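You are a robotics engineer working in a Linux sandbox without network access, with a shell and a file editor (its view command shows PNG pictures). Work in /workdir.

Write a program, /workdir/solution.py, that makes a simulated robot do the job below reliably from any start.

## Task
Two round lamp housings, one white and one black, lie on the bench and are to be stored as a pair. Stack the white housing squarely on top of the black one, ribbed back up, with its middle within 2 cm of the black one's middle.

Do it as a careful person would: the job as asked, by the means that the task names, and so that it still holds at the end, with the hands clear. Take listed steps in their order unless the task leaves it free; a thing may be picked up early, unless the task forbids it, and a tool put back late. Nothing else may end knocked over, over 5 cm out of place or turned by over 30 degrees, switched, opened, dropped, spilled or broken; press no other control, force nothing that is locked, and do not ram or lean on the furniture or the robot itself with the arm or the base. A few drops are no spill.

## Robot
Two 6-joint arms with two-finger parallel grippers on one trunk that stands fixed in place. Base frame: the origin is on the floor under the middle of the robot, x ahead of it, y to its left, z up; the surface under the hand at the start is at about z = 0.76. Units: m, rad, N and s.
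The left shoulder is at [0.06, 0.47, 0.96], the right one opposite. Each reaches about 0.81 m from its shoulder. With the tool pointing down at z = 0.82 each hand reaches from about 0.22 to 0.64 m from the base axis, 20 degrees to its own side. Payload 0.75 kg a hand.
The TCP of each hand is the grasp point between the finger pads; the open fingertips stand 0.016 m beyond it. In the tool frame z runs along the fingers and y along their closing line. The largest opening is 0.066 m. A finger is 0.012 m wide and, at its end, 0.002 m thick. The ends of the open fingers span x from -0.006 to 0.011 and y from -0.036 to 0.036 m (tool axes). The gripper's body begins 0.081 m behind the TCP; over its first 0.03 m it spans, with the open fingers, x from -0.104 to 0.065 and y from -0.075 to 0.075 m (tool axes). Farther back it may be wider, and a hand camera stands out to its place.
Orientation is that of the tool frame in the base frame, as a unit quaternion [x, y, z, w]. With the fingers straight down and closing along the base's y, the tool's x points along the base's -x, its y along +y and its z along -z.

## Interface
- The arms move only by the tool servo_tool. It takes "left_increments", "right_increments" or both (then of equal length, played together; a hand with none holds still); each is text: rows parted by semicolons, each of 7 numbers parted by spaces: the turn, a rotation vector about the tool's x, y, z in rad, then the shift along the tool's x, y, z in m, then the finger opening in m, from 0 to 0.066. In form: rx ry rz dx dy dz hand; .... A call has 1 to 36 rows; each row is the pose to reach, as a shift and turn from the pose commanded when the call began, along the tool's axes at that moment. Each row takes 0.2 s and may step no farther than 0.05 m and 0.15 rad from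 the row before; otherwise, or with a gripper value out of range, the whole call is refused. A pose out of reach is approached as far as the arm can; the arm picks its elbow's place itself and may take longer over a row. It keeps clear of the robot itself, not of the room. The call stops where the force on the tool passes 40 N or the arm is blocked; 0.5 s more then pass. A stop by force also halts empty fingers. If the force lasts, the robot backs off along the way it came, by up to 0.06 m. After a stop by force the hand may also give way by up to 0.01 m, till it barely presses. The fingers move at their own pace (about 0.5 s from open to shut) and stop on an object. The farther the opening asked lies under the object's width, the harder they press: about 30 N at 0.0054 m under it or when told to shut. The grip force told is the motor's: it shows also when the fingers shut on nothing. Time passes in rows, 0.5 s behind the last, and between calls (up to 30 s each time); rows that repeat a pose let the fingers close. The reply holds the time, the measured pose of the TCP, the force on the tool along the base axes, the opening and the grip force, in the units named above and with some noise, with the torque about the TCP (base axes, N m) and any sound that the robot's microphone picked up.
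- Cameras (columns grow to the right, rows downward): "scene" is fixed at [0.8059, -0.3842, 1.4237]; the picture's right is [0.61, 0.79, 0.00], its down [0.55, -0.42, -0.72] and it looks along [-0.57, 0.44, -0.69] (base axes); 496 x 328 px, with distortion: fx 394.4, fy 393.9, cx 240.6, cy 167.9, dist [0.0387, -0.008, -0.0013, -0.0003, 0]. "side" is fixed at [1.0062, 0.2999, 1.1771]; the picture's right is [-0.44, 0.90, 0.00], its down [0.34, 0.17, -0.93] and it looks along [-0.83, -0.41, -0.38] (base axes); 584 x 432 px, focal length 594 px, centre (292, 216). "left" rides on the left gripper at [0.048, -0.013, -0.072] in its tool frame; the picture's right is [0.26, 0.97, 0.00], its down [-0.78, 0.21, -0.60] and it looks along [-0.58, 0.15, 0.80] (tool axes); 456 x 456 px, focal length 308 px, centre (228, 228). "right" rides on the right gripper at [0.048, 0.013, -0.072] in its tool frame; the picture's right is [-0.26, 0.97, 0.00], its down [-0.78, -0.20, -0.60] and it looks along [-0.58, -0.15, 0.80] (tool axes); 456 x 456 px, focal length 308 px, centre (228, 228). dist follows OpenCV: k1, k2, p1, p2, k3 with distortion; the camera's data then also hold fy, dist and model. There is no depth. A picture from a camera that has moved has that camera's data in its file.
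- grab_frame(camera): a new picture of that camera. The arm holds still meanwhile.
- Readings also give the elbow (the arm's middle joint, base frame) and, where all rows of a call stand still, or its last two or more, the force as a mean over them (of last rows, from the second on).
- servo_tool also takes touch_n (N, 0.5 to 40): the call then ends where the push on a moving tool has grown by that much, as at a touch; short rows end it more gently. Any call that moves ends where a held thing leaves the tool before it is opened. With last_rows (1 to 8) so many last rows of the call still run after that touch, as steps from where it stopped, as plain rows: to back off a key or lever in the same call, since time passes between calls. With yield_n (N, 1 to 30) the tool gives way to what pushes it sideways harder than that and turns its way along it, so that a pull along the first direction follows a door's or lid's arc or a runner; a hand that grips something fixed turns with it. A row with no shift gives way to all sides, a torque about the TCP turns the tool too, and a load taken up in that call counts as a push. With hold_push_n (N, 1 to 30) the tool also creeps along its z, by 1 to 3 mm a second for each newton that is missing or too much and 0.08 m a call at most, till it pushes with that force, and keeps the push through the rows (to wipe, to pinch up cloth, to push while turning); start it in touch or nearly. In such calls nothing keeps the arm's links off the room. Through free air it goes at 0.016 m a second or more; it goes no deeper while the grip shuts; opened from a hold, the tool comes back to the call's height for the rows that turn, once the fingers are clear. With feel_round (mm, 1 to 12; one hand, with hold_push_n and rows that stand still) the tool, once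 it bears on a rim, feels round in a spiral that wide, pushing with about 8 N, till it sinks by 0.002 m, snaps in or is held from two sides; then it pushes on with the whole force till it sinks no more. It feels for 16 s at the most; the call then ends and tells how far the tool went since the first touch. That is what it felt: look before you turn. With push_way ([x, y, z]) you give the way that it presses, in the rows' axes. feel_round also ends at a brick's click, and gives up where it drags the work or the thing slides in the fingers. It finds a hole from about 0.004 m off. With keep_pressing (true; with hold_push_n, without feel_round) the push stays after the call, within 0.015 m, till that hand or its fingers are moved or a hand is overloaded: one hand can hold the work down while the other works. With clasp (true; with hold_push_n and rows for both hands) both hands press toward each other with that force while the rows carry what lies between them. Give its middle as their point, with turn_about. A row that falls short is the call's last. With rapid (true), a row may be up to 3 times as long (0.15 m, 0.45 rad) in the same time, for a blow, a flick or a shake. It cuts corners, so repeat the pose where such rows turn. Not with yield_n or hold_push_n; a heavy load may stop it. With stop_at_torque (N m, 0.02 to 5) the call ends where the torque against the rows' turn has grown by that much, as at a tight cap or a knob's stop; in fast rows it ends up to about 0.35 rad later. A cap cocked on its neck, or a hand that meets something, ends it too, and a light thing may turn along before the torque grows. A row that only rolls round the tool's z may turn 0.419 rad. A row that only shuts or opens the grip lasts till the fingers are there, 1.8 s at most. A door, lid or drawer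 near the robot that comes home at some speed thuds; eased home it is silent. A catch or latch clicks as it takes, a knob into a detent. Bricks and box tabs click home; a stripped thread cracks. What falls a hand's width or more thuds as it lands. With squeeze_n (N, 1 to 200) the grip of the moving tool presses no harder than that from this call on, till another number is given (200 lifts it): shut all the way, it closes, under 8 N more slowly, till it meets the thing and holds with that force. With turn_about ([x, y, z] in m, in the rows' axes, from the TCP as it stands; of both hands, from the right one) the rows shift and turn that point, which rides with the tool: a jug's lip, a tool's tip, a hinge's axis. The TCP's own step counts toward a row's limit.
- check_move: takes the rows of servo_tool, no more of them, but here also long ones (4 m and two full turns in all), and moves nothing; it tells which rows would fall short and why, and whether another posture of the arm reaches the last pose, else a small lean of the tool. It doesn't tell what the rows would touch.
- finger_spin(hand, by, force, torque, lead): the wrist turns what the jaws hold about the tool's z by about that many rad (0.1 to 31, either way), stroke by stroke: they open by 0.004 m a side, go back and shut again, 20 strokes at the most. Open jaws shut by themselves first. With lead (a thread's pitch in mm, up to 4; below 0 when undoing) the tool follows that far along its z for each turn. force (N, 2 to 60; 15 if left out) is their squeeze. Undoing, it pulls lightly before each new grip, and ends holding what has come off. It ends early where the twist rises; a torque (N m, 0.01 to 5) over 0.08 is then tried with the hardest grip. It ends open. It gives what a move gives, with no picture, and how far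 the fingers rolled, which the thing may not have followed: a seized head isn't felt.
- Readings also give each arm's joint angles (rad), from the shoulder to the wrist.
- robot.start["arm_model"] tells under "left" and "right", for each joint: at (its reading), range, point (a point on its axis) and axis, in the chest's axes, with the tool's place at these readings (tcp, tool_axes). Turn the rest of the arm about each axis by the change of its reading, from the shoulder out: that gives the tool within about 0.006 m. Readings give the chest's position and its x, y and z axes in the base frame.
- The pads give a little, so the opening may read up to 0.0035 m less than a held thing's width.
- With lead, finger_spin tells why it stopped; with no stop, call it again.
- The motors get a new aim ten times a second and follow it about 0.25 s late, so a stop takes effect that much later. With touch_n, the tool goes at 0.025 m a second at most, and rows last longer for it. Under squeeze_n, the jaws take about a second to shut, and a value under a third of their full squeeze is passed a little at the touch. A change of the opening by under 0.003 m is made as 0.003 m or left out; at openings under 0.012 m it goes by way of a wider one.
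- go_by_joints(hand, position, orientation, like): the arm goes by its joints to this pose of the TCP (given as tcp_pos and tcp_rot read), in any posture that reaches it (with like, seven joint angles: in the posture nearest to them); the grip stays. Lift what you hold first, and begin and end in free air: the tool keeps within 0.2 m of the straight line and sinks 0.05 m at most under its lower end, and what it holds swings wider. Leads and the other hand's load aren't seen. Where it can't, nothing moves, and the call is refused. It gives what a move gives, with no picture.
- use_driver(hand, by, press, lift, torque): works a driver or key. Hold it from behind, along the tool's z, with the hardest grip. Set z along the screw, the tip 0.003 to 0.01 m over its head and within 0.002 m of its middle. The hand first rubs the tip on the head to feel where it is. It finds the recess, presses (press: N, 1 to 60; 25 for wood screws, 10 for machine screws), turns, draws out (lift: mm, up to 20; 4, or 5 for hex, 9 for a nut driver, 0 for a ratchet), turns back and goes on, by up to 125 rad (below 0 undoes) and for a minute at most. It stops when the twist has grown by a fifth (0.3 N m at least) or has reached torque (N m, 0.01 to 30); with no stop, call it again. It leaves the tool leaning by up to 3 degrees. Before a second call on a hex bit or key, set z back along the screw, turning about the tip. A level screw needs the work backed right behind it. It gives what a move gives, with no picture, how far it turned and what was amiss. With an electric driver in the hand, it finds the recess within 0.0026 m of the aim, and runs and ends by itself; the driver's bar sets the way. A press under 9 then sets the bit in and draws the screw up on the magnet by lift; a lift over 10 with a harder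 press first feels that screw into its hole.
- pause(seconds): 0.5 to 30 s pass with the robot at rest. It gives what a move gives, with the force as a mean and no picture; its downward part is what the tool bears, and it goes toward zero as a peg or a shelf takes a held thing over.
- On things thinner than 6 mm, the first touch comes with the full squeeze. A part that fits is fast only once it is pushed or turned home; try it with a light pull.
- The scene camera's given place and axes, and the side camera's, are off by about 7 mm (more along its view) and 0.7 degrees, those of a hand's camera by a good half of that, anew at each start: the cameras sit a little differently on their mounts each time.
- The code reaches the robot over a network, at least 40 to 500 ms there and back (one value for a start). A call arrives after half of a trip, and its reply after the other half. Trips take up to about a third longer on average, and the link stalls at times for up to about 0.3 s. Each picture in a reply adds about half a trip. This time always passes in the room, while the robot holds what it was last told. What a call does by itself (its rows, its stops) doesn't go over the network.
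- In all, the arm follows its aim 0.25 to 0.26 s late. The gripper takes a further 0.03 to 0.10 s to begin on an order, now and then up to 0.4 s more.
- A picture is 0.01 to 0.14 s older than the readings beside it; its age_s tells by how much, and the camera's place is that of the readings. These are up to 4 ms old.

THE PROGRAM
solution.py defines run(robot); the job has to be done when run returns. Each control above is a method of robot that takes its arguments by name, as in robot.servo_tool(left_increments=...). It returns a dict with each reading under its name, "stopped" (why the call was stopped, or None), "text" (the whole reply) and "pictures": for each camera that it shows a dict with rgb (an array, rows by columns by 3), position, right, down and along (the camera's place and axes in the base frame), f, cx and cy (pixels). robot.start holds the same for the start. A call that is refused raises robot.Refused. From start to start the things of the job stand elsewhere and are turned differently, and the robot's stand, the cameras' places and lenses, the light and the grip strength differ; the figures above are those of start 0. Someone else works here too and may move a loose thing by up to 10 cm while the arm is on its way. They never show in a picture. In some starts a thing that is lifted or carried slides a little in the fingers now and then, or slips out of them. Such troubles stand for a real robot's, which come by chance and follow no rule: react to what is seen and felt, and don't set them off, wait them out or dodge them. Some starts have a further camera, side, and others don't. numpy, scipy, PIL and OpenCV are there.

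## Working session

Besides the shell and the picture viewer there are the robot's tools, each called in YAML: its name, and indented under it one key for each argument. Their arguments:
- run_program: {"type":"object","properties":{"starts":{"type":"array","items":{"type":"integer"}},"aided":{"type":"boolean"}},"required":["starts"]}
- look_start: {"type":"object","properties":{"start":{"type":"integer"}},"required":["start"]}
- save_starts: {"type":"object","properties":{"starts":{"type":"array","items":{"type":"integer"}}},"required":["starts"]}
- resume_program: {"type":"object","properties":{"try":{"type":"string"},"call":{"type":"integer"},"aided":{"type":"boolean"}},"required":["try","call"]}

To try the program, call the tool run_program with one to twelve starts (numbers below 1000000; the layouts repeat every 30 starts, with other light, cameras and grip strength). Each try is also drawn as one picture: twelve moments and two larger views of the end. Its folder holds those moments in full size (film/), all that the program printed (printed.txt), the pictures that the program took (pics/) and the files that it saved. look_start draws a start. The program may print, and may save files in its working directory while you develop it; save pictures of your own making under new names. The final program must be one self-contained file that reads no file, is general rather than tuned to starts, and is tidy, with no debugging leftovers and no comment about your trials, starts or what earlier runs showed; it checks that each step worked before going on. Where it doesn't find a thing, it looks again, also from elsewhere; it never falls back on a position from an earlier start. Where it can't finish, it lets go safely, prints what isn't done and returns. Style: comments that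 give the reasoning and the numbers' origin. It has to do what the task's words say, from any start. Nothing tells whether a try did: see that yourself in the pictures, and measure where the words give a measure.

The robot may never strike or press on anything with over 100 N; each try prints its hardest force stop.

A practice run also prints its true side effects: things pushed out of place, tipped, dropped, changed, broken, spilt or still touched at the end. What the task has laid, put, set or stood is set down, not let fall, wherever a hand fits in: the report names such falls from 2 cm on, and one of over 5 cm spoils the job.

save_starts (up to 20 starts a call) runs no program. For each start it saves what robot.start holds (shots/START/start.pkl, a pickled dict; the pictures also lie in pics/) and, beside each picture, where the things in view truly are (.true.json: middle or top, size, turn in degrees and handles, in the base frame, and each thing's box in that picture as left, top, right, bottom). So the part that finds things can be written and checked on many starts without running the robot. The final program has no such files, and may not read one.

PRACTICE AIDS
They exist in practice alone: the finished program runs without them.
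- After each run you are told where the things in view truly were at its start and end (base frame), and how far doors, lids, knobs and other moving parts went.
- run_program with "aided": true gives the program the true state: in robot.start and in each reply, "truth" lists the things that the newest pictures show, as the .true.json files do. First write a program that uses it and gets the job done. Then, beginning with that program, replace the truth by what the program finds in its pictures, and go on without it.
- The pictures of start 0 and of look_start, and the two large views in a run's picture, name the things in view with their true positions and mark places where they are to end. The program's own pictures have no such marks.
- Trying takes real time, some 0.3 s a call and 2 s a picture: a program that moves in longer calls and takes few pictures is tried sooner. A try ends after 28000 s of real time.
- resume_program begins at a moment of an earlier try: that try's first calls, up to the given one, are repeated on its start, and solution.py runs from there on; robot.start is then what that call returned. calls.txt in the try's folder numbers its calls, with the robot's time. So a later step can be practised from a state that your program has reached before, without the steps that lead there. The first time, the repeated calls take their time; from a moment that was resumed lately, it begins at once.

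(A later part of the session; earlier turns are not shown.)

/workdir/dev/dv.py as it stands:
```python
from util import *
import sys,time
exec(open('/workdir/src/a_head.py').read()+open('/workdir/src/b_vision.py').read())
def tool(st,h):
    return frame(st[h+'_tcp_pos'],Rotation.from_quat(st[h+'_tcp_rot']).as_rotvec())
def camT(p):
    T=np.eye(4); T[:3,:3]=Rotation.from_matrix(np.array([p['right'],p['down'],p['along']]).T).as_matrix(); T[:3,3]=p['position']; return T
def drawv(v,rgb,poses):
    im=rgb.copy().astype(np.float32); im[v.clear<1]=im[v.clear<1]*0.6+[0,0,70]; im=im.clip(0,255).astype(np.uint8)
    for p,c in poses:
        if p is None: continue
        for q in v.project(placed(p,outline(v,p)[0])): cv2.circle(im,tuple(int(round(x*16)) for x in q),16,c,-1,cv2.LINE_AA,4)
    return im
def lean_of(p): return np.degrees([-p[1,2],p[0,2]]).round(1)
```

```bash
cd /workdir && wc -l src/*.py dev/*.py && cat src/a_head.py src/b_vision.py
```

```text
  112 src/a_head.py
  268 src/b_vision.py
  106 src/c_robot.py
  342 src/d_job.py
   45 dev/base.py
   14 dev/dv.py
   20 dev/e1.py
   34 dev/e2.py
   26 dev/e3.py
   77 dev/e4.py
   52 dev/f1.py
   24 dev/f2.py
   16 dev/lay.py
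   37 dev/lib2.py
   15 dev/p1.py
    9 dev/t1.py
   22 dev/t2.py
   25 dev/t3.py
   20 dev/t4.py
    5 dev/t5.py
   19 dev/t6.py
   57 dev/t7.py
   22 dev/t8.py
   33 dev/t9.py
   53 dev/trace.py
   24 dev/util.py
   31 dev/v1.py
   23 dev/v2.py
  184 dev/vis.py
   14 dev/zoom.py
 1729 total
"""Stack the white lamp housing squarely on the black one, ribbed back up.

A housing is 172 mm across and the jaws open to 66 mm, so the only holds that it offers are its
two spring clips, which stand opposite each other. One pinched clip is enough to bring it, low over
the bench, to where both arms reach it. For the lift onto the black one each hand pinches a clip,
so that it cannot swing.

The arms' readings are off by millimetres and degrees, so each hand is steered by its own camera,
which shares those errors; the fixed cameras only tell where to begin. Whatever goes amiss, the
answer is the same: set the housing down, let go, look afresh and plan from what is seen.

Poses are 4 x 4 frames in the base frame. A housing's frame has its origin in the middle of its
foot, z through its ribbed back and x toward a clip. Units: m, rad.
"""
import cv2
import numpy as np
from scipy.optimize import least_squares
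from scipy.spatial.transform import Rotation

HANDS = ("left", "right")
UP = np.array([0.0, 0.0, 1.0])
BENCH_Z = 0.76  # given; heights that matter are taken from where the housing lay

# The housing's shape as circles (radius, height), measured in close pictures of it.
FLANGE_LOW, FLANGE_TOP = (0.086, 0.002), (0.086, 0.0027)
STEP = (0.073, 0.012)
DRUM_TOP = (0.067, 0.035)
BACK_Z = 0.037  # the ribbed back with its middle hole
STACK_Z = 0.039  # the foot of one housing that stands on another

# The outline of a finger as its hand's camera sees it (tool frame, y outward from the pad),
# measured in the pictures: the near edge up to the tip, across the tip, back along the far edge.
FINGER = np.array([[0.0169, 0.0205, -0.025], [0.0087, 0.0022, 0.016], [0.0087, -0.0002, 0.016],
                   [-0.001, -0.0002, 0.016], [-0.0208, 0.0052, -0.04]])
FINGERTIP = np.array([0.004, 0.0, 0.016])  # the middle of that tip
OPEN, SHUT = 0.066, 0.0


class Trouble(Exception):
    """A step did not work out, or the bench is not as it was when the step was planned."""


# ---------------------------------------------------------------------------------- geometry

def frame(origin=(0, 0, 0), turn=(0, 0, 0)):
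    """The frame, or array of frames, at these origins, turned by these rotation vectors."""
    origin, turn = np.broadcast_arrays(np.array(origin, float), np.array(turn, float))
    pose = np.zeros(origin.shape[:-1] + (4, 4))
    axes = Rotation.from_rotvec(turn.reshape(-1, 3).copy()).as_matrix()
    pose[..., :3, :3] = axes.reshape(origin.shape + (3,))
    pose[..., :3, 3] = origin
    pose[..., 3, 3] = 1
    return pose


def spin(angle):
    return frame(turn=np.multiply.outer(angle, UP))


def level(xy, height=0.0, yaw=0.0):
    """The frame of a housing held level, with its foot so high over the bench."""
    xy = np.asarray(xy, float)
    z = np.full(xy.shape[:-1] + (1,), BENCH_Z + height)
    return frame(np.concatenate([xy, z], -1)) @ spin(yaw)


def placed(pose, points):
    return np.asarray(points) @ np.swapaxes(pose[..., :3, :3], -1, -2) + pose[..., None, :3, 3]


def xy_of(pose):
    return pose[..., :2, 3]


def yaw_of(pose):
    return np.arctan2(pose[..., 1, 0], pose[..., 0, 0])


def length(vectors):
    return np.linalg.norm(vectors, axis=-1)


def wrap(angle, period=2 * np.pi):
    return (angle + period / 2) % period - period / 2


def circle(radius, height, count):
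    angles = np.arange(count) * 2 * np.pi / count
    return np.c_[radius * np.cos(angles), radius * np.sin(angles), np.full(count, height)]


def grid(middle, reach, pitch):
    """Points in the plane, up to `reach` (one number, or one for x and y each) from the middle."""
    xs, ys = (np.arange(-r, r + pitch / 2, pitch) for r in np.broadcast_to(reach, 2))
    return np.stack(np.meshgrid(xs, ys), -1).reshape(-1, 2) + middle


def resting(xy, black_xy, yaw=0.0):
    """How the white housing lies when let go at xy: on the black one, aslant on it, or beside."""
    away = np.asarray(xy) - black_xy
    apart = np.maximum(length(away), 1e-6)
    on_top = apart < DRUM_TOP[0]
    # Aslant, its outer rim is on the bench and its underside on the edge of the black one's back.
    overlap = FLANGE_TOP[0] - DRUM_TOP[0]
    aslant = ~on_top & (apart < FLANGE_TOP[0] + DRUM_TOP[0])
    slope = np.where(aslant, np.arctan2(STACK_Z, apart + overlap), 0.0)
    height = np.where(on_top, STACK_Z, FLANGE_TOP[0] * np.sin(slope))
    hinge = np.stack([-away[..., 1], away[..., 0], 0 * apart], -1) / apart[..., None]
    origin = np.concatenate([xy, BENCH_Z + height[..., None]], -1)
    return frame(origin, hinge * slope[..., None]) @ spin(yaw)


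# ------------------------------------------------------------------------------------ vision
# Both housings are colourless, the bench and the card on it are brown. So things are told apart by
# their tint, log(red / blue), which no lamp's brightness changes: within 0.1 of zero on a housing,
# 0.28 and more on the bench. The white one is 1.4 times as bright as the bench and more, the black
# one at most about as bright.


def ramp(values, low, high):
    return np.clip((values - low) / (high - low), 0, 1)


def sample(image, pixels):
    """The image between its pixels; 0 outside of it."""
    table = np.asarray(pixels, np.float32).reshape(-1, pixels.shape[-2], 2)
    return cv2.remap(image, table, None, cv2.INTER_LINEAR).reshape(pixels.shape[:-1])


class View:
    """A picture with its camera, and a mask of the pixels that nothing known stands in front of."""

    def __init__(self, picture):
        self.origin = np.array(picture["position"], float)
        axes = np.array([picture[name] for name in ("right", "down", "along")], float)
        self.axes = Rotation.from_matrix(axes).as_matrix()
        self.focal = np.array([picture["f"], picture.get("fy") or picture["f"]], float)
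        self.centre = np.array([picture["cx"], picture["cy"]], float) - 0.5
        self.distortion = np.zeros(5) if picture.get("dist") is None else picture["dist"]
        # The blur takes the grain out; the 4 keeps the tint of nearly black pixels steady.
        rgb = cv2.GaussianBlur(picture["rgb"].astype(np.float32), (0, 0), 0.7) + 4
        self.red, self.green, self.blue = cv2.split(rgb)
        red, self.light, blue = cv2.split(cv2.GaussianBlur(rgb, (0, 0), 1.0))
        self.tint = np.log(red / blue)
        brown = self.light[self.tint > 0.28]
        self.bench_light = np.median(brown) if brown.size else np.median(self.light)
        self.clear = np.ones(self.light.shape, np.float32)

    def frame(self):
        return frame(self.origin, Rotation.from_matrix(self.axes.T).as_rotvec())

    def project(self, points):
        local = (np.asarray(points) - self.origin) @ self.axes.T
        x, y = (np.clip(local[..., i] / np.maximum(local[..., 2], 1e-3), -9, 9) for i in (0, 1))
        k1, k2, p1, p2, k3 = self.distortion
        r2 = np.minimum(x * x + y * y, 1.5)  # far outside the picture the polynomial folds back
        radial = 1 + r2 * (k1 + r2 * (k2 + r2 * k3))
        bent = [x * radial + 2 * p1 * x * y + p2 * (r2 + 2 * x * x),
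                y * radial + p1 * (r2 + 2 * y * y) + 2 * p2 * x * y]
        return np.stack(bent, -1) * self.focal + self.centre

    def scale(self, pose):
        """Pixels to the metre at that pose."""
        return self.focal[0] / length(pose[:3, 3] - self.origin)

    def shows(self, pixels):
        return sample(self.clear, pixels) > 0.99

    def hide(self, pixels, margin=4):
        """Mask the convex patch that these pixels span."""
        hull = cv2.convexHull(np.round(pixels).astype(np.int32))
        cv2.fillConvexPoly(self.clear, hull, 0)
        cv2.polylines(self.clear, [hull], True, 0, 2 * margin)

    def hide_housing(self, pose):
        body = np.vstack([circle(*FLANGE_LOW, 48), circle(DRUM_TOP[0], STACK_Z, 48)])
        self.hide(self.project(placed(pose, body)), max(2, round(0.002 * self.scale(pose))))

    def hide_ball(self, middle, radius):
        if (middle - self.origin) @ self.axes[2] > radius:
            self.hide(self.project(middle + circle(radius, 0, 12) @ self.axes))

    def hide_arm(self, tool, elbow):
        """Mask a dark arm, lest it pass for the black housing: fingers, body, then the links."""
        fingers, body, wrist = placed(tool, [[0, 0, -0.03], [-0.02, 0, -0.11], [0, 0, -0.2]])
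        self.hide_ball(fingers, 0.045)
        self.hide_ball(body, 0.08)
        for middle in np.vstack([np.linspace(body, wrist, 4), np.linspace(wrist, elbow, 9)]):
            self.hide_ball(middle, 0.045)

    def hide_own_fingers(self, tool, opening):
        for finger in finger_outlines(opening):
            pixels = self.project(placed(tool, finger))
            # Both edges run on straight to the picture's border.
            pixels[[0, 4]] += 4 * (pixels[[0, 4]] - pixels[[1, 3]])
            self.hide(pixels)
        if opening < 0.05:
            # Closing jaws bring their knuckles into view; they fill all below this edge.
            knuckles = [[x, y, z] for x, z in ((0.019, -0.03), (-0.03, -0.07)) for y in (-0.1, 0.1)]
            self.hide(self.project(placed(tool, knuckles)))


def finger_outlines(opening):
    return [(FINGER + [0, opening / 2, 0]) * [1, side, 1] for side in (-1, 1)]


def mount_error(view, tool, opening):
    """Where a hand's camera truly sits, from where its own open fingers appear.

    Gives the shift from its stated place (tool axes) and the share of the outline that agrees.
    """
    points, outward = [], []
    for side, finger in zip((1, -1), finger_outlines(opening)):
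        for corner, count in ((0, 14), (2, 5), (3, 20)):
            edge = placed(tool, np.linspace(finger[corner], finger[corner + 1], count + 2)[1:-1])
            du, dv = np.diff(view.project(edge[[0, -1]]), axis=0)[0]
            points.append(edge)
            outward.append(np.tile(side * np.array([dv, -du]) / np.hypot(du, dv), (count, 1)))
    points, outward = np.vstack(points), np.vstack(outward)

    # First try all shifts up to four times the stated error: dark finger inside, brighter outside.
    shifts = np.vstack([np.c_[across, np.full(len(across), depth)]
                        for across in [grid(0, 0.013, 0.001)]
                        for depth in np.linspace(-0.015, 0.015, 11)]) @ view.axes
    pixels = view.project(points - shifts[:, None])
    inside, outside = (sample(view.red, pixels + step * outward) for step in (-4, 4))
    agreement = ramp(outside - inside, 15, 45) * (inside > 0) * (inside < 85)
    shift = shifts[np.argmax(agreement.mean(1))]

    for reach in (8, 4):
        steps = np.arange(-reach - 1, reach + 1.1, 0.5)
        pixels = view.project(points - shift)
        profile = sample(view.red, pixels[:, None] + steps[:, None] * outward[:, None])
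        rise = profile[:, 4:] - profile[:, :-4]
        found = pixels + steps[2:-2][rise.argmax(1)][:, None] * outward
        sharp = (rise.max(1) > 15) & (profile.min(1) > 0)
        if sharp.sum() < 20:
            return np.zeros(3), 0.0
        result = least_squares(
            lambda trial: np.sum((view.project(points - trial) - found) * outward, 1)[sharp],
            shift, loss="cauchy", x_scale=1e-3)
        shift = result.x
    return tool[:3, :3].T @ shift, np.sum(np.abs(result.fun) < 1.5) / len(points)


def likeliest(view, colour, poses):
    """Of these poses, the one with the housing's colour inside and none of it all round."""
    inner = view.project(placed(poses, np.vstack(
        [circle(0.03, BACK_Z, 8), circle(0.058, BACK_Z, 16), circle(0.078, FLANGE_TOP[1], 24)])))
    # All round means 14 mm beyond the flange, or beyond the drum where that hides the flange.
    middle = view.project(placed(poses, [[0, 0, 0.015]]))
    low, high = (view.project(placed(poses, circle(*ring, 24))) for ring in ((0.1, 0), (0.08, BACK_Z)))
    outer = np.where((length(high - middle) > length(low - middle))[..., None], high, low)

    grey = ramp(view.tint, 0.24, 0.14)
    bright = ramp(view.light / view.bench_light, 1.15, 1.4).astype(np.float32)
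    own = grey * (bright if colour == "white" else 1 - bright)
    around = 1 - grey
    if colour == "white":
        around = np.maximum(around, 0.7 * (1 - bright))  # it may lie on the black one
    score = 1.0
    for image, pixels in ((own, inner), (around, outer)):
        shown = view.shows(pixels)
        score *= (sample(image, pixels) * shown).sum(1) / (shown.sum(1) + 4)  # few points, low score
    return poses[np.argmax(score)], score.max()


def outline(view, pose):
    """Points of the housing that lie on its outline in the picture, their normals and weights."""
    rings = [circle(*ring, 90) for ring in (FLANGE_LOW, FLANGE_TOP, DRUM_TOP, STEP)]
    pixels = [view.project(placed(pose, ring)) for ring in rings]
    hulls = [cv2.convexHull(np.vstack(part).astype(np.float32)) for part in (pixels[:2], pixels[2:])]
    rows = []
    # The drum's top is a row of fins: a ragged edge, which counts for less.
    for ring, curve, weight in zip(rings, pixels, (1.0, 1.0, 0.4)):
        du, dv = (np.roll(curve, -1, 0) - np.roll(curve, 1, 0)).T
        normals = np.c_[dv, -du] / (np.hypot(du, dv)[:, None] + 1e-9)
        normals *= np.sign(np.sum(normals * (curve - curve.mean(0))))
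        for point, normal, beyond in zip(ring, normals, (curve + 0.2 * normals).tolist()):
            if all(cv2.pointPolygonTest(hull, tuple(beyond), False) < 0 for hull in hulls):
                rows.append([*point, *normal, weight])
    rows = np.reshape(rows, (-1, 6))
    return rows[:, :3], rows[:, 3:5], rows[:, 5]


def edges(view, colour, pixels, normals, reach):
    """Along each normal, the step from housing to background: its pixel, and whether there is one."""
    steps = np.arange(-reach - 3, reach + 3.1, 0.5)
    lines = pixels[:, None] + steps[:, None] * normals[:, None]
    tint, light, shown = sample(view.tint, lines), sample(view.light, lines), view.shows(lines)
    inside, outside = np.s_[:, :-12], np.s_[:, 12:]  # 3 pixels to either side of each step
    border = (tint[outside] > np.maximum(tint[inside] + 0.1, 0.17))
    if colour == "white":
        profile = -sample(view.blue, lines)
        border |= light[outside] < np.minimum(0.55 * light[inside], view.bench_light)
        border &= light[inside] > 0.8 * view.bench_light
    else:
        profile = sample(view.red - view.blue, lines)
    border &= (tint[inside] < 0.2) & shown[inside] & shown[outside]
    steps = steps[6:-6]
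    rise = np.where(border, profile[:, 8:-4] - profile[:, 4:-8], 0) * (1 - 0.3 * (steps / reach) ** 2)
    best = rise.argmax(1)
    found = (rise.max(1) > 4) & (np.abs(steps[best]) < reach)
    return pixels + steps[best][:, None] * normals, found


def middle_hole(view, pose):
    """The pixel of the dark hole in the middle of the back, or None if that isn't plain to see."""
    scale = view.scale(pose)
    reach = max(3, int(0.012 * scale))
    patch = np.round(view.project(placed(pose, [[0, 0, BACK_Z]]))) + grid(0, reach, 1)
    shown = view.shows(patch)
    if shown.mean() < 0.9:
        return None
    # Blurred to the hole's size, so that the thin shadows between the ribs fade.
    light = sample(cv2.GaussianBlur(view.green, (0, 0), max(0.7, 0.0022 * scale)), patch)
    patch, light = patch[shown], light[shown]
    darkest, usual = light.argmin(), np.median(light)
    if light[darkest] > 0.72 * usual or np.abs(patch[darkest] - patch.mean(0)).max() > reach - 1:
        return None
    weights = np.maximum((usual + light[darkest]) / 2 - light, 0)
    weights *= length(patch - patch[darkest]) <= 0.006 * scale + 1
    return weights @ patch / weights.sum()


def fit(view, colour, guess, height_slack=0.03, lean_slack=0.1):
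    """Shift and lean the guess till its outline lies on the picture's edges; None if it won't."""
    def moved(change):
        return frame(guess[:3, 3] + change[:3], [*change[3:], 0]) @ frame(-guess[:3, 3]) @ guess

    def misfit(change):
        return np.sum((view.project(placed(moved(change), points)) - targets) * normals, 1) * weights

    def residuals(change):
        parts = [misfit(change)[found], change[2:] / [height_slack, lean_slack, lean_slack]]
        if hole is not None:
            # The hole tells height from distance, so it counts as much as six edge points.
            parts += 6 * [view.project(placed(moved(change), [[0, 0, BACK_Z]]))[0] - hole]
        return np.concatenate(parts)

    change, scale = np.zeros(5), view.scale(guess)
    for reach in (0.02, 0.012, 0.006, 0.004, 0.003):  # from a rough guess to the nearest edges
        points, normals, weights = outline(view, moved(change))
        if len(points) == 0:
            return None
        pixels = view.project(placed(moved(change), points))
        targets, found = edges(view, colour, pixels, normals, max(3, round(reach * scale)))
        if found.sum() < 12:
            return None
        hole = middle_hole(view, moved(change)) if reach < 0.01 else None
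        change = least_squares(residuals, change, loss="cauchy", f_scale=max(0.6, reach * scale / 8),
                               x_scale=[0.01, 0.01, 0.01, 0.1, 0.1]).x
    confirmed = np.sum(found & (np.abs(misfit(change)) < max(1, 0.0006 * scale)))
    return moved(change) if confirmed >= max(16, 0.5 * view.shows(pixels).sum()) else None


def find(view, colour, poses, **slack):
    """Look for a housing at all these poses; its fitted pose, or None."""
    pose, score = likeliest(view, colour, poses)
    return fit(view, colour, pose, **slack) if score > 0.2 else None


def toward_clip(view, pose):
    """The white housing's pose, turned by the least that points its x at a clip; or None."""
    # The dark parts: the hinge on the back's edge, and the blade sloping down to the flange.
    hinge = [(0.067, across, 0.036) for across in (-0.014, -0.008, 0.008, 0.014)]
    blade = [(radius, across, height) for across in (-0.005, 0, 0.005)
             for radius, height in ((0.072, 0.032), (0.077, 0.0255), (0.082, 0.019))]
    clips = np.vstack([hinge + blade, np.multiply(hinge + blade, [-1, -1, 1])])
    turned = pose @ spin(np.radians(np.arange(-90, 90)))
    pixels = view.project(placed(turned, clips))
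    back = view.project(placed(pose, circle(0.04, BACK_Z, 24)))
    if not view.shows(back).any():
        return None
    white = np.median(sample(view.light, back)[view.shows(back)])
    dark = (ramp(sample(view.light, pixels) / white, 0.45, 0.25) * view.shows(pixels)).mean(1)
    dark = np.mean([np.roll(dark, degrees) for degrees in range(-3, 4)], 0)
    return turned[dark.argmax()] if dark.max() > 0.12 else None
```

```bash
cd /workdir && cat src/c_robot.py dev/trace.py dev/mk.sh dev/f1.py dev/f2.py
```

```text
# --------------------------------------------------------------------------------- the robot

class Arms:
    """Moves the hands to frames in the base frame, and tells which frames suit an arm."""

    def __init__(self, robot):
        self.robot = robot
        self.state = robot.start
        self.jaws = dict.fromkeys(HANDS, OPEN)

    def tool(self, hand):
        turn = Rotation.from_quat(self.state[f"{hand}_tcp_rot"]).as_rotvec()
        return frame(self.state[f"{hand}_tcp_pos"], turn)

    def opening(self, hand):
        return self.state[f"{hand}_width"]

    def ease(self, hand, tools):
        """1 where the arm reaches a tool frame freely, falling to 0 where it just stalls."""
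        model = self.robot.start["arm_model"][hand]
        joints = np.array([model["point"][i] for i in (1, 3, 5)] + [model["tcp"]])
        upper, fore, to_tcp = length(np.diff(joints, axis=0))
        shoulder = joints[0] + self.robot.start["chest position"]
        wrist = tools[..., :3, 3] - to_tcp * tools[..., :3, 2] - shoulder
        stretch, level_part = length(wrist), length(wrist[..., :2])
        # The forearm's slope with the elbow up, by the law of cosines.
        cosine = np.clip((stretch ** 2 + fore ** 2 - upper ** 2) / (2 * stretch * fore), -1, 1)
        slope = np.arctan2(wrist[..., 2], level_part) - np.arccos(cosine)
        along = np.sum(wrist[..., :2] * tools[..., :2, 2], -1) / level_part
        bend = np.arccos(np.clip(np.cos(slope) * along + np.sin(slope) * tools[..., 2, 2], -1, 1))
        # An arm stalls within 6 mm of its full stretch and within 10 degrees of a straight wrist,
        # and the wrist's range ends at 1.83 rad.
        margins = [(upper + fore - 0.006 - stretch) / 0.04, (bend - 0.175) / 0.25, (1.8 - bend) / 0.2]
        return np.minimum(np.min(margins, axis=0), 1)

    def move(self, goals, step=0.03):
        """Move these hands together in straight lines, by at most `step` a row.

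        The rows are reckoned from where a hand is, not from where it was told to be. What friction
        held back in the last move is thereby made up for in this one.
        """
        changes = {}
        for hand, goal in goals.items():
            change = np.linalg.inv(self.tool(hand)) @ goal
            changes[hand] = np.r_[Rotation.from_matrix(change[:3, :3]).as_rotvec(), change[:3, 3]]
        turn = min(4 * step, 0.14)  # turns slow down along with the shifts
        rows = max(max(length(c[:3]) / turn, length(c[3:]) / step) for c in changes.values())
        rows = int(np.clip(np.ceil(rows), 1, 35))
        # The last row is repeated, so that the arm is at rest for the readings and pictures.
        self.play(changes, np.minimum(np.arange(1, rows + 2) / rows, 1))

    def settle(self, goals, step, within, tries=4):
        """Move, and move again while friction leaves a hand short; gives the largest miss."""
        for _ in range(tries):
            self.move(goals, step)
            miss = max(length((goal - self.tool(hand))[:3, 3]) for hand, goal in goals.items())
            if miss < within:
                break
        return miss

    def set_jaws(self, hands, opening):
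        self.jaws.update(dict.fromkeys(hands, opening))
        # Four rows at rest cover the gripper's delay of up to 0.5 s and its stroke of 0.5 s.
        self.play(dict.fromkeys(hands, np.zeros(6)), np.ones(4))

    def play(self, changes, shares):
        increments = {
            f"{hand}_increments": "; ".join(
                " ".join(f"{value:.5f}" for value in [*share * change, self.jaws[hand]])
                for share in shares)
            for hand, change in changes.items()}
        try:
            self.state = self.robot.servo_tool(**increments)
        except self.robot.Refused as refusal:
            raise Trouble(f"a move was refused: {refusal}") from refusal
        if self.state["stopped"]:
            raise Trouble(f"a move was stopped: {self.state['stopped']}")


class Eyes:
    """Takes pictures and makes Views of them, with the robot's own parts masked."""

    def __init__(self, robot, arms):
        self.robot, self.arms = robot, arms
        pictures = robot.start["pictures"]
        self.fixed = [camera for camera in pictures if camera not in HANDS]
        self.tool_from_camera = {
            hand: np.linalg.inv(View(pictures[hand]).frame()) @ arms.tool(hand) for hand in HANDS}
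        self.mounts = dict.fromkeys(HANDS, (np.zeros(3), 0.0))

    def view(self, camera):
        view = View(self.robot.grab_frame(camera=camera)["pictures"][camera])
        if camera in HANDS:
            tool, opening = view.frame() @ self.tool_from_camera[camera], self.arms.opening(camera)
            # The dark fingers don't show against every background: go on till they did.
            if self.mounts[camera][1] < 0.8 and opening > 0.06:
                found = mount_error(view, tool, opening)
                self.mounts[camera] = max(self.mounts[camera], found, key=lambda mount: mount[1])
            view.origin += tool[:3, :3] @ self.mounts[camera][0]
            view.hide_own_fingers(tool, opening)
        for hand in HANDS:
            if hand != camera:
                view.hide_arm(self.arms.tool(hand), self.arms.state[f"{hand}_elbow"])
        return view




# ======== development tracing (not part of the final file)
np.set_printoptions(precision=4, suppress=True, linewidth=220)
def _d(p):
    if p is None: return 'None'
    return '%s lean %s yaw %.0f'%(p[:3,3].round(4),np.degrees([-p[1,2],p[0,2]]).round(1),np.degrees(yaw_of(p)))
def _truth(st):
    return ' '.join('%s y%s t%s'%(t['centre'],t['yaw'],t['tilt']) for t in st.get('truth',[]) if 'yaw' in t)
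_N=[0]
_play=Arms.play
def play(self,changes,shares):
    _N[0]+=1
    try: _play(self,changes,shares)
    finally:
        st=self.state
        print('  .%d t=%.1f'%(_N[0],st['time']),' | '.join('%s %s w%.4f g%.0f F%s'%(h[0],np.array(st[h+'_tcp_pos']),st[h+'_width'],st[h+'_grasp_force'],np.round(st[h+'_ft_force']).astype(int)) for h in changes),_truth(st),st['stopped'] or '', [l for l in st['text'].split('\n') if 'sound' in l.lower() or 'hear' in l.lower()] or '')
Arms.play=play
_view=Eyes.view
def view(self,c):
    _N[0]+=1
    m=self.mounts.get(c); v=_view(self,c); v.name='%s#%d'%(c,_N[0])
    if c in HANDS and m is not self.mounts[c]: print('  mount',c,self.mounts[c])
    return v
Eyes.view=view
_find=find
def find(v,col,poses,**k):
    r=_find(v,col,poses,**k); print('  find',v.name,col,_d(r), '' if r is not None else '%.2f'%likeliest(v,col,poses)[1]); return r
_settle=Arms.settle
def settle(self,goals,*a,**k):
    m=_settle(self,goals,*a,**k)
    if m>0.004: print('  miss',{h:((g-self.tool(h))[:3,3]*1000).round(1) for h,g in goals.items()})
    return m
Arms.settle=settle
def _wrap(cls,name,fmt):
    f=getattr(cls,name)
    def g(self,*a,**k):
        r=f(self,*a,**k); print(' ',name,fmt(self,r,a)); return r
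    setattr(cls,name,g)
_wrap(Job,'look_round',lambda s,r,a:(r,_d(s.white),s.black,s.offset))
_wrap(Job,'see_white',lambda s,r,a:_d(r))
_wrap(Job,'black_below',lambda s,r,a:r)
_wrap(Job,'plan_stacking',lambda s,r,a:(round(r[0],2),_d(r[1]),np.degrees(list(r[2].values())).round()))
_wrap(Job,'plan_fetch',lambda s,r,a:(r[0],round(np.degrees(r[1])),_d(r[2])))
import pickle
_LOG=[]
_play2=Arms.play
def play(self,changes,shares):
    try: _play2(self,changes,shares)
    finally:
        _LOG.append((changes,{k:v for k,v in self.state.items() if k!='pictures'}))
        pickle.dump(({k:v for k,v in self.robot.start.items() if k!='pictures'},_LOG),open('log.pkl','wb'))
Arms.play=play
#!/bin/bash
cd /workdir; cat src/[a-d]_*.py > solution.py
[ "$1" = final ] || cat dev/trace.py >> solution.py
python3 -c "import ast;ast.parse(open('solution.py').read())"
from dv import *
J6=[0,1,3,4,5,6]
def fk(m,q):
    T=np.eye(4); cols=[]
    for i,a in zip(J6,q):
        p=np.array(m['point'][i]); ax=np.array(m['axis'][i]); ax=ax/np.linalg.norm(ax)
        cols.append((placed(T,[p])[0],T[:3,:3]@ax))
        T=T@frame(p,ax*(a-m['at'][i]))@frame(-p)
    E=np.eye(4); E[:3,:3]=Rotation.from_matrix(np.array(m['tool_axes']).T).as_matrix(); E[:3,3]=m['tcp']
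    T=T@E
    J=np.array([np.r_[np.cross(a,T[:3,3]-p),a] for p,a in cols]).T
    return T,J
def twist(A,B): return np.r_[(B-A)[:3,3],Rotation.from_matrix(B[:3,:3]@A[:3,:3].T).as_rotvec()]
def ik(m,q,goal):
    q=np.array(q,float)
    for _ in range(20):
        T,J=fk(m,q); q+=np.linalg.solve(J,twist(T,goal))
    return q
def load(run):
    st,log=pickle.load(open('/workdir/runs/%s/log.pkl'%run,'rb')); out={}
    for h in HANDS:
        m=st['arm_model'][h]; cmd=tool(st,h); C=frame(st['chest position']); rows=[]; q0=np.array(st[h+'_joint angles'])[J6]
        for ch,s in log:
            if h in ch: cmd=cmd@frame(ch[h][3:],ch[h][:3])
            q=np.array(s[h+'_joint angles'])[J6]; T,J=fk(m,q); meas=tool(s,h)
            err=twist(C@T,meas)
            lag=ik(m,q,T@np.linalg.inv(meas)@cmd)-q
            tau=J.T@np.r_[s[h+'_ft_force'],s[h+'_ft_torque']]
            rows.append(dict(q=q,dq=q-q0,lag=lag,tau=tau,err=err,w=s[h+'_width'],stop=s['stopped'],t=s['time'])); q0=q
        out[h]=rows
    return out

def scat(series,title,W=260,H=200):
    im=np.full((H,W,3),255,np.uint8)
    X=np.concatenate([s[0] for s in series]);Y=np.concatenate([s[1] for s in series])
    mx=np.percentile(np.abs(X),98)*1.1+1e-9;my=np.percentile(np.abs(Y),98)*1.1+1e-9
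    cv2.line(im,(0,H//2),(W,H//2),(180,)*3);cv2.line(im,(W//2,0),(W//2,H),(180,)*3);cv2.rectangle(im,(0,0),(W-1,H-1),(0,0,0))
    for x,y,c in series:
        for a,b in zip(x,y): cv2.circle(im,(int(W/2*(1+a/mx)),int(H/2*(1-b/my))),2,c,-1)
    cv2.putText(im,'%s x%.3g y%.3g'%(title,mx,my),(3,12),0,0.4,(0,0,0),1,cv2.LINE_AA)
    return im
if __name__=='__main__':
    ims=[]
    for k,run in enumerate(sys.argv[1:]):
        D=load(run); G=[]
        for h,c in (('left',((0,0,255),(255,0,0))),('right',((0,180,0),(255,150,0)))):
            R=[r for r in D[h] if r['t']<135]
            print(run,h,'fk err',np.abs([r['err'] for r in R]).max(0),[r['stop'] for r in R if r['stop']])
            G+=[([r for r in R if r['w']>0.05],c[0]),([r for r in R if r['w']<=0.05],c[1])]
        for j in range(6): ims.append(scat([([np.arcsinh(r['dq'][j]/0.003) for r in R],[r['lag'][j]*1000 for r in R],c) for R,c in G],'j%d lag/dq'%j))
        for j in range(6): ims.append(scat([([r['lag'][j]*1000 for r in R],[r['tau'][j] for r in R],c) for R,c in G],'j%d tau/lag'%j))
    sheet(ims,6,'tmp.png')
from f1 import *
def series(run,h,x):
    st,log=pickle.load(open('/workdir/runs/%s/log.pkl'%run,'rb'))
    m=st['arm_model'][h]; cmd=frame(np.array(st[h+'_tcp_pos'])+x[:3],x[3:6])@frame(turn=(0,np.pi,0)); q0=np.array(st[h+'_joint angles'])[J6]; rows=[]
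    for ch,s in log:
        if s['stopped']: break
        if h not in ch: continue
        cmd=cmd@frame(ch[h][3:],ch[h][:3])
        q=np.array(s[h+'_joint angles'])[J6]; T,J=fk(m,q); meas=tool(s,h)
        lag=np.linalg.solve(J,twist(meas,cmd))
        rows.append((q-q0,lag,s[h+'_width'],np.r_[s[h+'_ft_force'],s[h+'_ft_torque']],J,twist(meas,cmd),q)); q0=q
    return rows
if __name__=='__main__':
  for run,h in (('008_start12','left'),('008_start17','right')):
    def res(x):
        r=[]
        for dq,lag,w,*_ in series(run,h,x):
            if w>0.05:
                ok=np.abs(dq)>0.004; r.append((lag-x[6:12]-x[12:18]*np.sign(dq))*ok)
        return np.concatenate(r)
    o=least_squares(res,np.zeros(18),loss='soft_l1',f_scale=0.002); x=o.x
    print(run,h,'init',x[:6]*1000,'mid',x[6:12]*1000,'half',x[12:]*1000,'rms',np.sqrt(np.mean(o.fun[o.fun!=0]**2))*1000)
    for dq,lag,w,F,J,e,q in series(run,h,x)[:42]:
        print('%.3f'%w,' '.join('%5d'%v for v in dq*1000),'|',' '.join('%4d'%v for v in lag*1000),'|',' '.join('%5.1f'%v for v in J.T@F),'|',F.round(1))
```

```bash
cd /workdir && cat src/d_job.py
```

```text
# ----------------------------------------------------------------------------------- the job

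# Where the fingertips go, as (radius, height) in the housing's frame. At GRIP they lie on the lower
# half of the clip's blade, 4 mm outside the hinge's bosses and 11 mm over the flange. From the two
# places before it the hand's camera has the whole housing between the open fingers.
HOVER, NEAR, GRIP = (0.10, 0.10), (0.088, 0.055), (0.080, 0.014)
WATCH = (0.10, 0.13)
CLIP_WIDTH = (0.009, 0.017)  # 14 mm, less up to 3.5 mm that the pads give; the bosses are 32 mm

# The fingers lean outward from the housing. Under 15 degrees their broad roots touch its back, and
# under 25 two grippers' bodies come too close above it; past 45 the camera nears the bench.
ONE_HAND_TILTS = np.radians([15, 20, 25, 30, 35, 40, 45])
TWO_HAND_TILTS = ONE_HAND_TILTS[2:]
CLIP_OF = {"left": spin(0.0), "right": spin(np.pi)}  # with two hands, x points to the left one's

FETCH_Z = 0.016  # clears the card's edge though one hand lets it sag
CARRY_Z = STACK_Z + 0.013  # clears the black one though friction leaves a hand some mm low
CLEAR_Z = 0.13  # empty fingertips this high pass 5 cm over the finished stack
MEETING_DISTANCE = 0.225  # leaves 53 mm between the flanges for the fingers
GOOD, ALLOWED = 0.008, 0.02  # offsets between the middles: aimed at, and given
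ROUNDS = 12

BENCH = grid((0.5, 0.0), (0.32, 0.65), 0.01)  # all that lies within the arms' reach
# (x, y, heading) for the left hand to look from, 27 cm up; the right hand's are their mirror image.
# The first two also take the arms out of the fixed cameras' view.
LOOKOUTS = [(0.30, 0.42, -0.7), (0.30, 0.42, 0.1), (0.34, 0.15, 0.0), (0.45, 0.20, -0.5)]


def hand_at(station, tilt):
    """The tool's frame in the housing's: fingers astride the clip, pointing down and inward."""
    radius, height = station
    return frame((radius, 0, height), (0, tilt, 0)) @ frame(turn=(np.pi, 0, 0)) @ frame(-FINGERTIP)


def as_it_lies(pose):
    """A seen pose with the errors of height and lean taken out, by what the housing can lie on."""
    lean = np.arccos(pose[2, 2])
    if lean > 0.16:  # more than a hand's reading errs, less than the 13 degrees on the black one
        return frame((0, 0, BENCH_Z + FLANGE_TOP[0] * np.sin(lean) - pose[2, 3])) @ pose
    on_top = pose[2, 3] - BENCH_Z > STACK_Z / 2
    return level(xy_of(pose), STACK_Z * on_top, yaw_of(pose))


def between(start, end, share):
    turn = Rotation.from_matrix(end[:3, :3] @ start[:3, :3].T).as_rotvec()
    origin = start[:3, 3] + share * (end - start)[:3, 3]
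    return frame(origin, share * turn) @ frame(-start[:3, 3]) @ start


class Hold:
    """The white housing in one or both hands, which move as one rigid body with it."""

    def __init__(self, arms, pose, seen):
        self.arms = arms
        self.pose = pose
        self.grips = {hand: np.linalg.inv(pose) @ arms.tool(hand) for hand in seen}
        self.in_tool = {hand: np.linalg.inv(arms.tool(hand)) @ seen[hand] for hand in seen}

    def hands(self):
        """Those that still have their clip."""
        return [hand for hand in self.grips if self.arms.opening(hand) > CLIP_WIDTH[0]]

    def carry(self, goal, step=0.012):
        """In short legs: after each, what friction did to the hands' heights is put right."""
        start = self.pose
        turn = Rotation.from_matrix(goal[:3, :3] @ start[:3, :3].T).magnitude()
        legs = int(np.ceil(max(length((goal - start)[:3, 3]) / 0.04, turn / 0.25, 1)))
        for leg in range(1, legs + 1):
            self.pose = between(start, goal, leg / legs)
            goals = {hand: self.pose @ grip for hand, grip in self.grips.items()}
            miss = self.arms.settle(goals, step, within=0.004 if leg == legs else 0.007, tries=3)
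            if len(self.hands()) < len(self.grips):
                raise Trouble("a clip has slipped out of the fingers")
            if miss > 0.012:
                raise Trouble("an arm does not follow")

    def lower(self, goal):
        """Aim 2 mm low with the hands that still hold, so that the housing surely bears."""
        goals = {hand: frame((0, 0, -0.002)) @ goal @ self.grips[hand] for hand in self.hands()}
        if goals:
            self.arms.settle(goals, step=0.005, within=0.004, tries=3)


class Job:
    def __init__(self, robot):
        self.arms = Arms(robot)
        self.eyes = Eyes(robot, self.arms)
        self.white = None  # its frame
        self.black = None  # its xy
        self.offset = np.inf  # between the middles, where one picture shows the two stacked
        self.trim = dict.fromkeys(HANDS, 0.0)  # added to GRIP's radius after a missed pinch

    # ---- looking

    def survey(self):
        """Find both housings afresh, if need be from other places."""
        for lookout in [None, *LOOKOUTS]:
            if lookout:
                x, y, heading = lookout
                self.arms.move({hand: level((x, side * y), 0.27, np.pi + side * heading)
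                                @ hand_at((0, 0), 0) for hand, side in zip(HANDS, (1, -1))})
            if self.look_round():
                return
        raise Trouble("the two housings are not both to be seen")

    def look_round(self):
        """Take each housing from the camera that tells it best; False if one is in no picture."""
        poses = level(BENCH)
        white_poses = poses
        if self.black is not None:
            white_poses = np.vstack([poses, resting(grid(self.black, 0.15, 0.008), self.black)])
        whites, blacks, offsets = [], [], []
        for camera in [*HANDS, *self.eyes.fixed]:
            view = self.eyes.view(camera)

            def doubt(pose):
                # A hand's camera is turned by some degrees; a fixed one is off by 1 to 2 cm.
                return 0.06 * length(pose[:3, 3] - view.origin) if camera in HANDS else 0.018

            white = find(view, "white", white_poses)
            if white is not None:
                turned = toward_clip(view, white)
                if turned is not None:
                    whites.append((doubt(white), turned))
                view.hide_housing(white)
            black = find(view, "black", poses)
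            if black is not None:
                blacks.append((doubt(black), xy_of(black)))
                if white is not None and abs(white[2, 3] - black[2, 3] - STACK_Z) < 0.012:
                    offsets.append((doubt(white), length(xy_of(white) - xy_of(black))))
        if not (whites and blacks):
            return False
        self.white = as_it_lies(min(whites, key=lambda entry: entry[0])[1])
        self.black = min(blacks, key=lambda entry: entry[0])[1]
        self.offset = min(offsets)[1] if offsets else np.inf
        return True

    def see_white(self, hand, expected, within):
        """The white housing as this hand's camera has it, x toward the clip that it is to take."""
        view = self.eyes.view(hand)
        shifts = grid(0, 0.048, 0.006)
        pose = find(view, "white", frame(np.c_[shifts, np.zeros(len(shifts))]) @ expected)
        pose = None if pose is None else toward_clip(view, pose)
        if (pose is None or length(xy_of(pose) - xy_of(expected)) > within
                or abs(wrap(yaw_of(pose) - yaw_of(expected))) > 0.3):
            raise Trouble("the white housing is not where it was")
        return pose

    def check_black(self, hand):
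        black = find(self.eyes.view(hand), "black", level(grid(self.black, 0.048, 0.006)))
        if black is None or length(xy_of(black) - self.black) > 0.035:
            raise Trouble("the black housing is not where it was")

    def black_below(self, hold):
        """From the held housing's middle to the black one's.

        Both are taken from the same picture, so that the camera's errors drop out.
        """
        for cameras in (list(hold.grips), self.eyes.fixed):
            shifts = []
            for camera in cameras:
                view = self.eyes.view(camera)
                if camera in HANDS:
                    held = self.arms.tool(camera) @ hold.in_tool[camera]
                    white = fit(view, "white", held, height_slack=0.003, lean_slack=0.03)
                    white = held if white is None else white
                else:
                    white = find(view, "white", level(grid(xy_of(hold.pose), 0.04, 0.008), CARRY_Z))
                if white is None:
                    continue
                view.hide_housing(white)
                black = find(view, "black", level(grid(xy_of(white), 0.15, 0.006)),
                             height_slack=0.005, lean_slack=0.05)
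                if black is not None:
                    shifts.append(xy_of(black) - xy_of(white))
            if shifts:
                return np.mean(shifts, axis=0)
        raise Trouble("the black housing is not to be seen below the white one")

    # ---- planning

    def best_tilt(self, hand, paths, tilts):
        """For each path of housing frames: the hand's ease at its worst moment, and the tilt."""
        eases = []
        for tilt in tilts:
            tools = paths @ hand_at(GRIP, tilt)
            camera = placed(tools, [[0.048, 0, -0.072]])[..., 0, :]  # the gripper's lowest part
            fouls = (length(camera[..., :2] - self.black) < 0.13) & (camera[..., 2] < BENCH_Z + 0.065)
            ease = np.where(fouls, -9, self.arms.ease(hand, tools)).min(-1)
            eases.append(ease - 0.5 * abs(tilt - 0.45))  # a clip holds best at 25 to 30 degrees
        return np.max(eases, axis=0), tilts[np.argmax(eases, axis=0)]

    def plan_stacking(self, whites):
        """Of these poses, the easiest to carry onto the black one with both hands.

        Gives its ease, the pose and each hand's tilt.
        """
        xy, yaw = xy_of(whites), yaw_of(whites)
        aloft = [level(xy + share * (self.black - xy), CARRY_Z, yaw) for share in (0, 0.5, 1)]
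        paths = np.stack([whites, *aloft], axis=1)
        (left, left_tilt), (right, right_tilt) = (
            self.best_tilt(hand, paths @ CLIP_OF[hand], TWO_HAND_TILTS) for hand in HANDS)
        ease = np.minimum(left, right)
        best = np.argmax(ease + 0.2 * (left + right) - 0.5 * length(xy - xy_of(self.white)))
        return ease[best], whites[best], {"left": left_tilt[best], "right": right_tilt[best]}

    def meeting_places(self):
        """Poses beside the black housing that the white one can be brought to in a straight line."""
        start = xy_of(self.white)
        spots = self.black + circle(MEETING_DISTANCE, 0, 72)[:, :2]
        ways = start + np.linspace(0, 1, 12)[:, None, None] * (spots - start)
        passing = length(ways - self.black).min(0)
        spots = spots[passing > min(0.2, length(start - self.black) - 0.002)]
        # There is bench as near to the robot as a housing lies; nearer may be its edge.
        inland = spots[:, 0] >= min(start[0], self.black[0], spots[:, 0].max())
        return level(spots[inland, None], 0, np.radians(np.arange(0, 360, 5))).reshape(-1, 4, 4)

    def plan_fetch(self, meeting):
        """The hand that brings the housing there, its tilt, and the housing's frame before and after."""
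        options = []
        for hand in HANDS:
            end = meeting @ CLIP_OF[hand]
            for start in (self.white, self.white @ spin(np.pi)):
                path = np.array([between(start, end, share) for share in np.linspace(0, 1, 5)])
                ease, tilt = self.best_tilt(hand, path, ONE_HAND_TILTS)
                options.append((ease - 0.2 * abs(wrap(yaw_of(end) - yaw_of(start))), hand, tilt, start, end))
        return max(options, key=lambda option: option[0])[1:]

    # ---- acting

    def advance(self):
        """Do the next step from what the survey found."""
        ease, white, tilts = self.plan_stacking(np.array([self.white, self.white @ spin(np.pi)]))
        best_ease, meeting, meeting_tilts = self.plan_stacking(self.meeting_places())
        on_bench = self.white[2, 3] < BENCH_Z + 0.001
        if on_bench and ease < min(0.5, best_ease - 0.3):
            self.fetch(meeting, meeting_tilts)
        else:
            self.stack(white, tilts)

    def pinch(self, clips, tilts, aside=None):
        """Close in on the clips by the hands' own cameras and shut the jaws on them.

        Gives the housing as each hand saw it last. The other hand may go `aside` meanwhile.
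        """
        seen = dict(clips)
        for station, within in ((HOVER, 0.04), (NEAR, 0.012)):
            goals = {hand: seen[hand] @ hand_at(station, tilts[hand]) for hand in seen}
            if self.arms.settle({**goals, **(aside or {})}, 0.03, within=0.008, tries=3) > 0.02:
                raise Trouble("an arm does not reach the white housing")
            seen = {hand: self.see_white(hand, seen[hand], within) for hand in seen}
        goals = {hand: seen[hand] @ frame((self.trim[hand], 0, 0)) @ hand_at(GRIP, tilts[hand])
                 for hand in seen}
        if self.arms.settle(goals, 0.01, within=0.0018) > 0.005:
            raise Trouble("the fingers do not get down beside the clip")
        self.arms.set_jaws(list(seen), SHUT)
        missed = [h for h in seen if not CLIP_WIDTH[0] < self.arms.opening(h) < CLIP_WIDTH[1]]
        for hand in missed:
            # Too wide is on the bosses, so too far in; shut on nothing is too far out.
            too_far_in = self.arms.opening(hand) > CLIP_WIDTH[0]
            self.trim[hand] = np.clip(self.trim[hand] + (0.002 if too_far_in else -0.002), -0.004, 0.004)
        if missed:
            raise Trouble("the fingers have missed the clip")
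        return seen

    def fetch(self, meeting, meeting_tilts):
        """One hand brings the white housing to the meeting pose; the other watches the black one."""
        hand, tilt, start, end = self.plan_fetch(meeting)
        other = HANDS[1 - HANDS.index(hand)]
        watch = level(self.black, 0, yaw_of(meeting)) @ CLIP_OF[other] @ hand_at(WATCH, meeting_tilts[other])
        print(f"Fetching the white housing with the {hand} hand.")
        seen = self.pinch({hand: start}, {hand: tilt}, aside={other: watch})
        hold = Hold(self.arms, as_it_lies(seen[hand]), seen)
        start = hold.pose
        # The far side sags by about 3 degrees, so it is raised by that much.
        raised = frame((0, 0, FETCH_Z), (0, 0.05, 0))
        try:
            hold.carry(start @ raised, step=0.005)
            parts = int(np.ceil(length(xy_of(end) - xy_of(start)) / 0.12))
            for share in np.linspace(0, 1, parts + 1)[1:]:
                self.check_black(other)
                hold.carry(between(start, end, share) @ raised)
        finally:
            hold.lower(level(xy_of(hold.pose), 0, yaw_of(hold.pose)))

    def stack(self, white, tilts):
        """Both hands lift the white housing, centre it over the black one and set it down."""
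        print("Stacking with both hands.")
        seen = self.pinch({hand: white @ CLIP_OF[hand] for hand in HANDS}, tilts)
        hold = Hold(self.arms, as_it_lies(between(seen["left"], seen["right"] @ spin(np.pi), 0.5)), seen)
        origin, yaw = xy_of(hold.pose), yaw_of(hold.pose)
        try:
            hold.carry(level(origin, CARRY_Z, yaw), step=0.008)
            for _ in range(4):
                hold.carry(level(self.black, CARRY_Z, yaw))
                shift = self.black_below(hold)
                self.black = xy_of(hold.pose) + shift
                if length(shift) < 0.004:
                    break
        except Trouble:
            if len(hold.hands()) == 2:
                hold.carry(level(origin, CARRY_Z, yaw))
            raise
        finally:
            hold.lower(resting(xy_of(hold.pose), self.black, yaw))

    def withdraw(self, height=CLEAR_Z):
        """Open the jaws and draw the hands back along their fingers, up to that height."""
        for _ in range(3):
            try:
                if min(self.arms.opening(hand) for hand in HANDS) < 0.06:
                    self.arms.set_jaws(HANDS, OPEN)
                goals = {}
                for hand in HANDS:
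                    tool = self.arms.tool(hand)
                    rise = BENCH_Z + height - placed(tool, [FINGERTIP])[0, 2]
                    if rise > 0.01:
                        goals[hand] = tool @ frame((0, 0, rise / min(tool[2, 2], -0.5)))
                if goals:
                    self.arms.settle(goals, 0.015, within=0.02, tries=2)
                return
            except Trouble as trouble:
                print(f"While letting go, {trouble}.")


def run(robot):
    job = Job(robot)
    for remaining in range(ROUNDS, -1, -1):
        job.offset = np.inf
        try:
            job.survey()
            if job.offset < GOOD or remaining == 0:
                break
            job.advance()
        except Trouble as trouble:
            print(f"Looking again, as {trouble}.")
        job.withdraw()
    job.withdraw(CLEAR_Z + 0.06)
    if job.offset < ALLOWED:
        print(f"Done: the white housing lies on the black one, {job.offset * 1000:.0f} mm off its middle.")
    else:
        print("Not done: the white housing is not seen to lie on the black one within 2 cm of its middle.")
```

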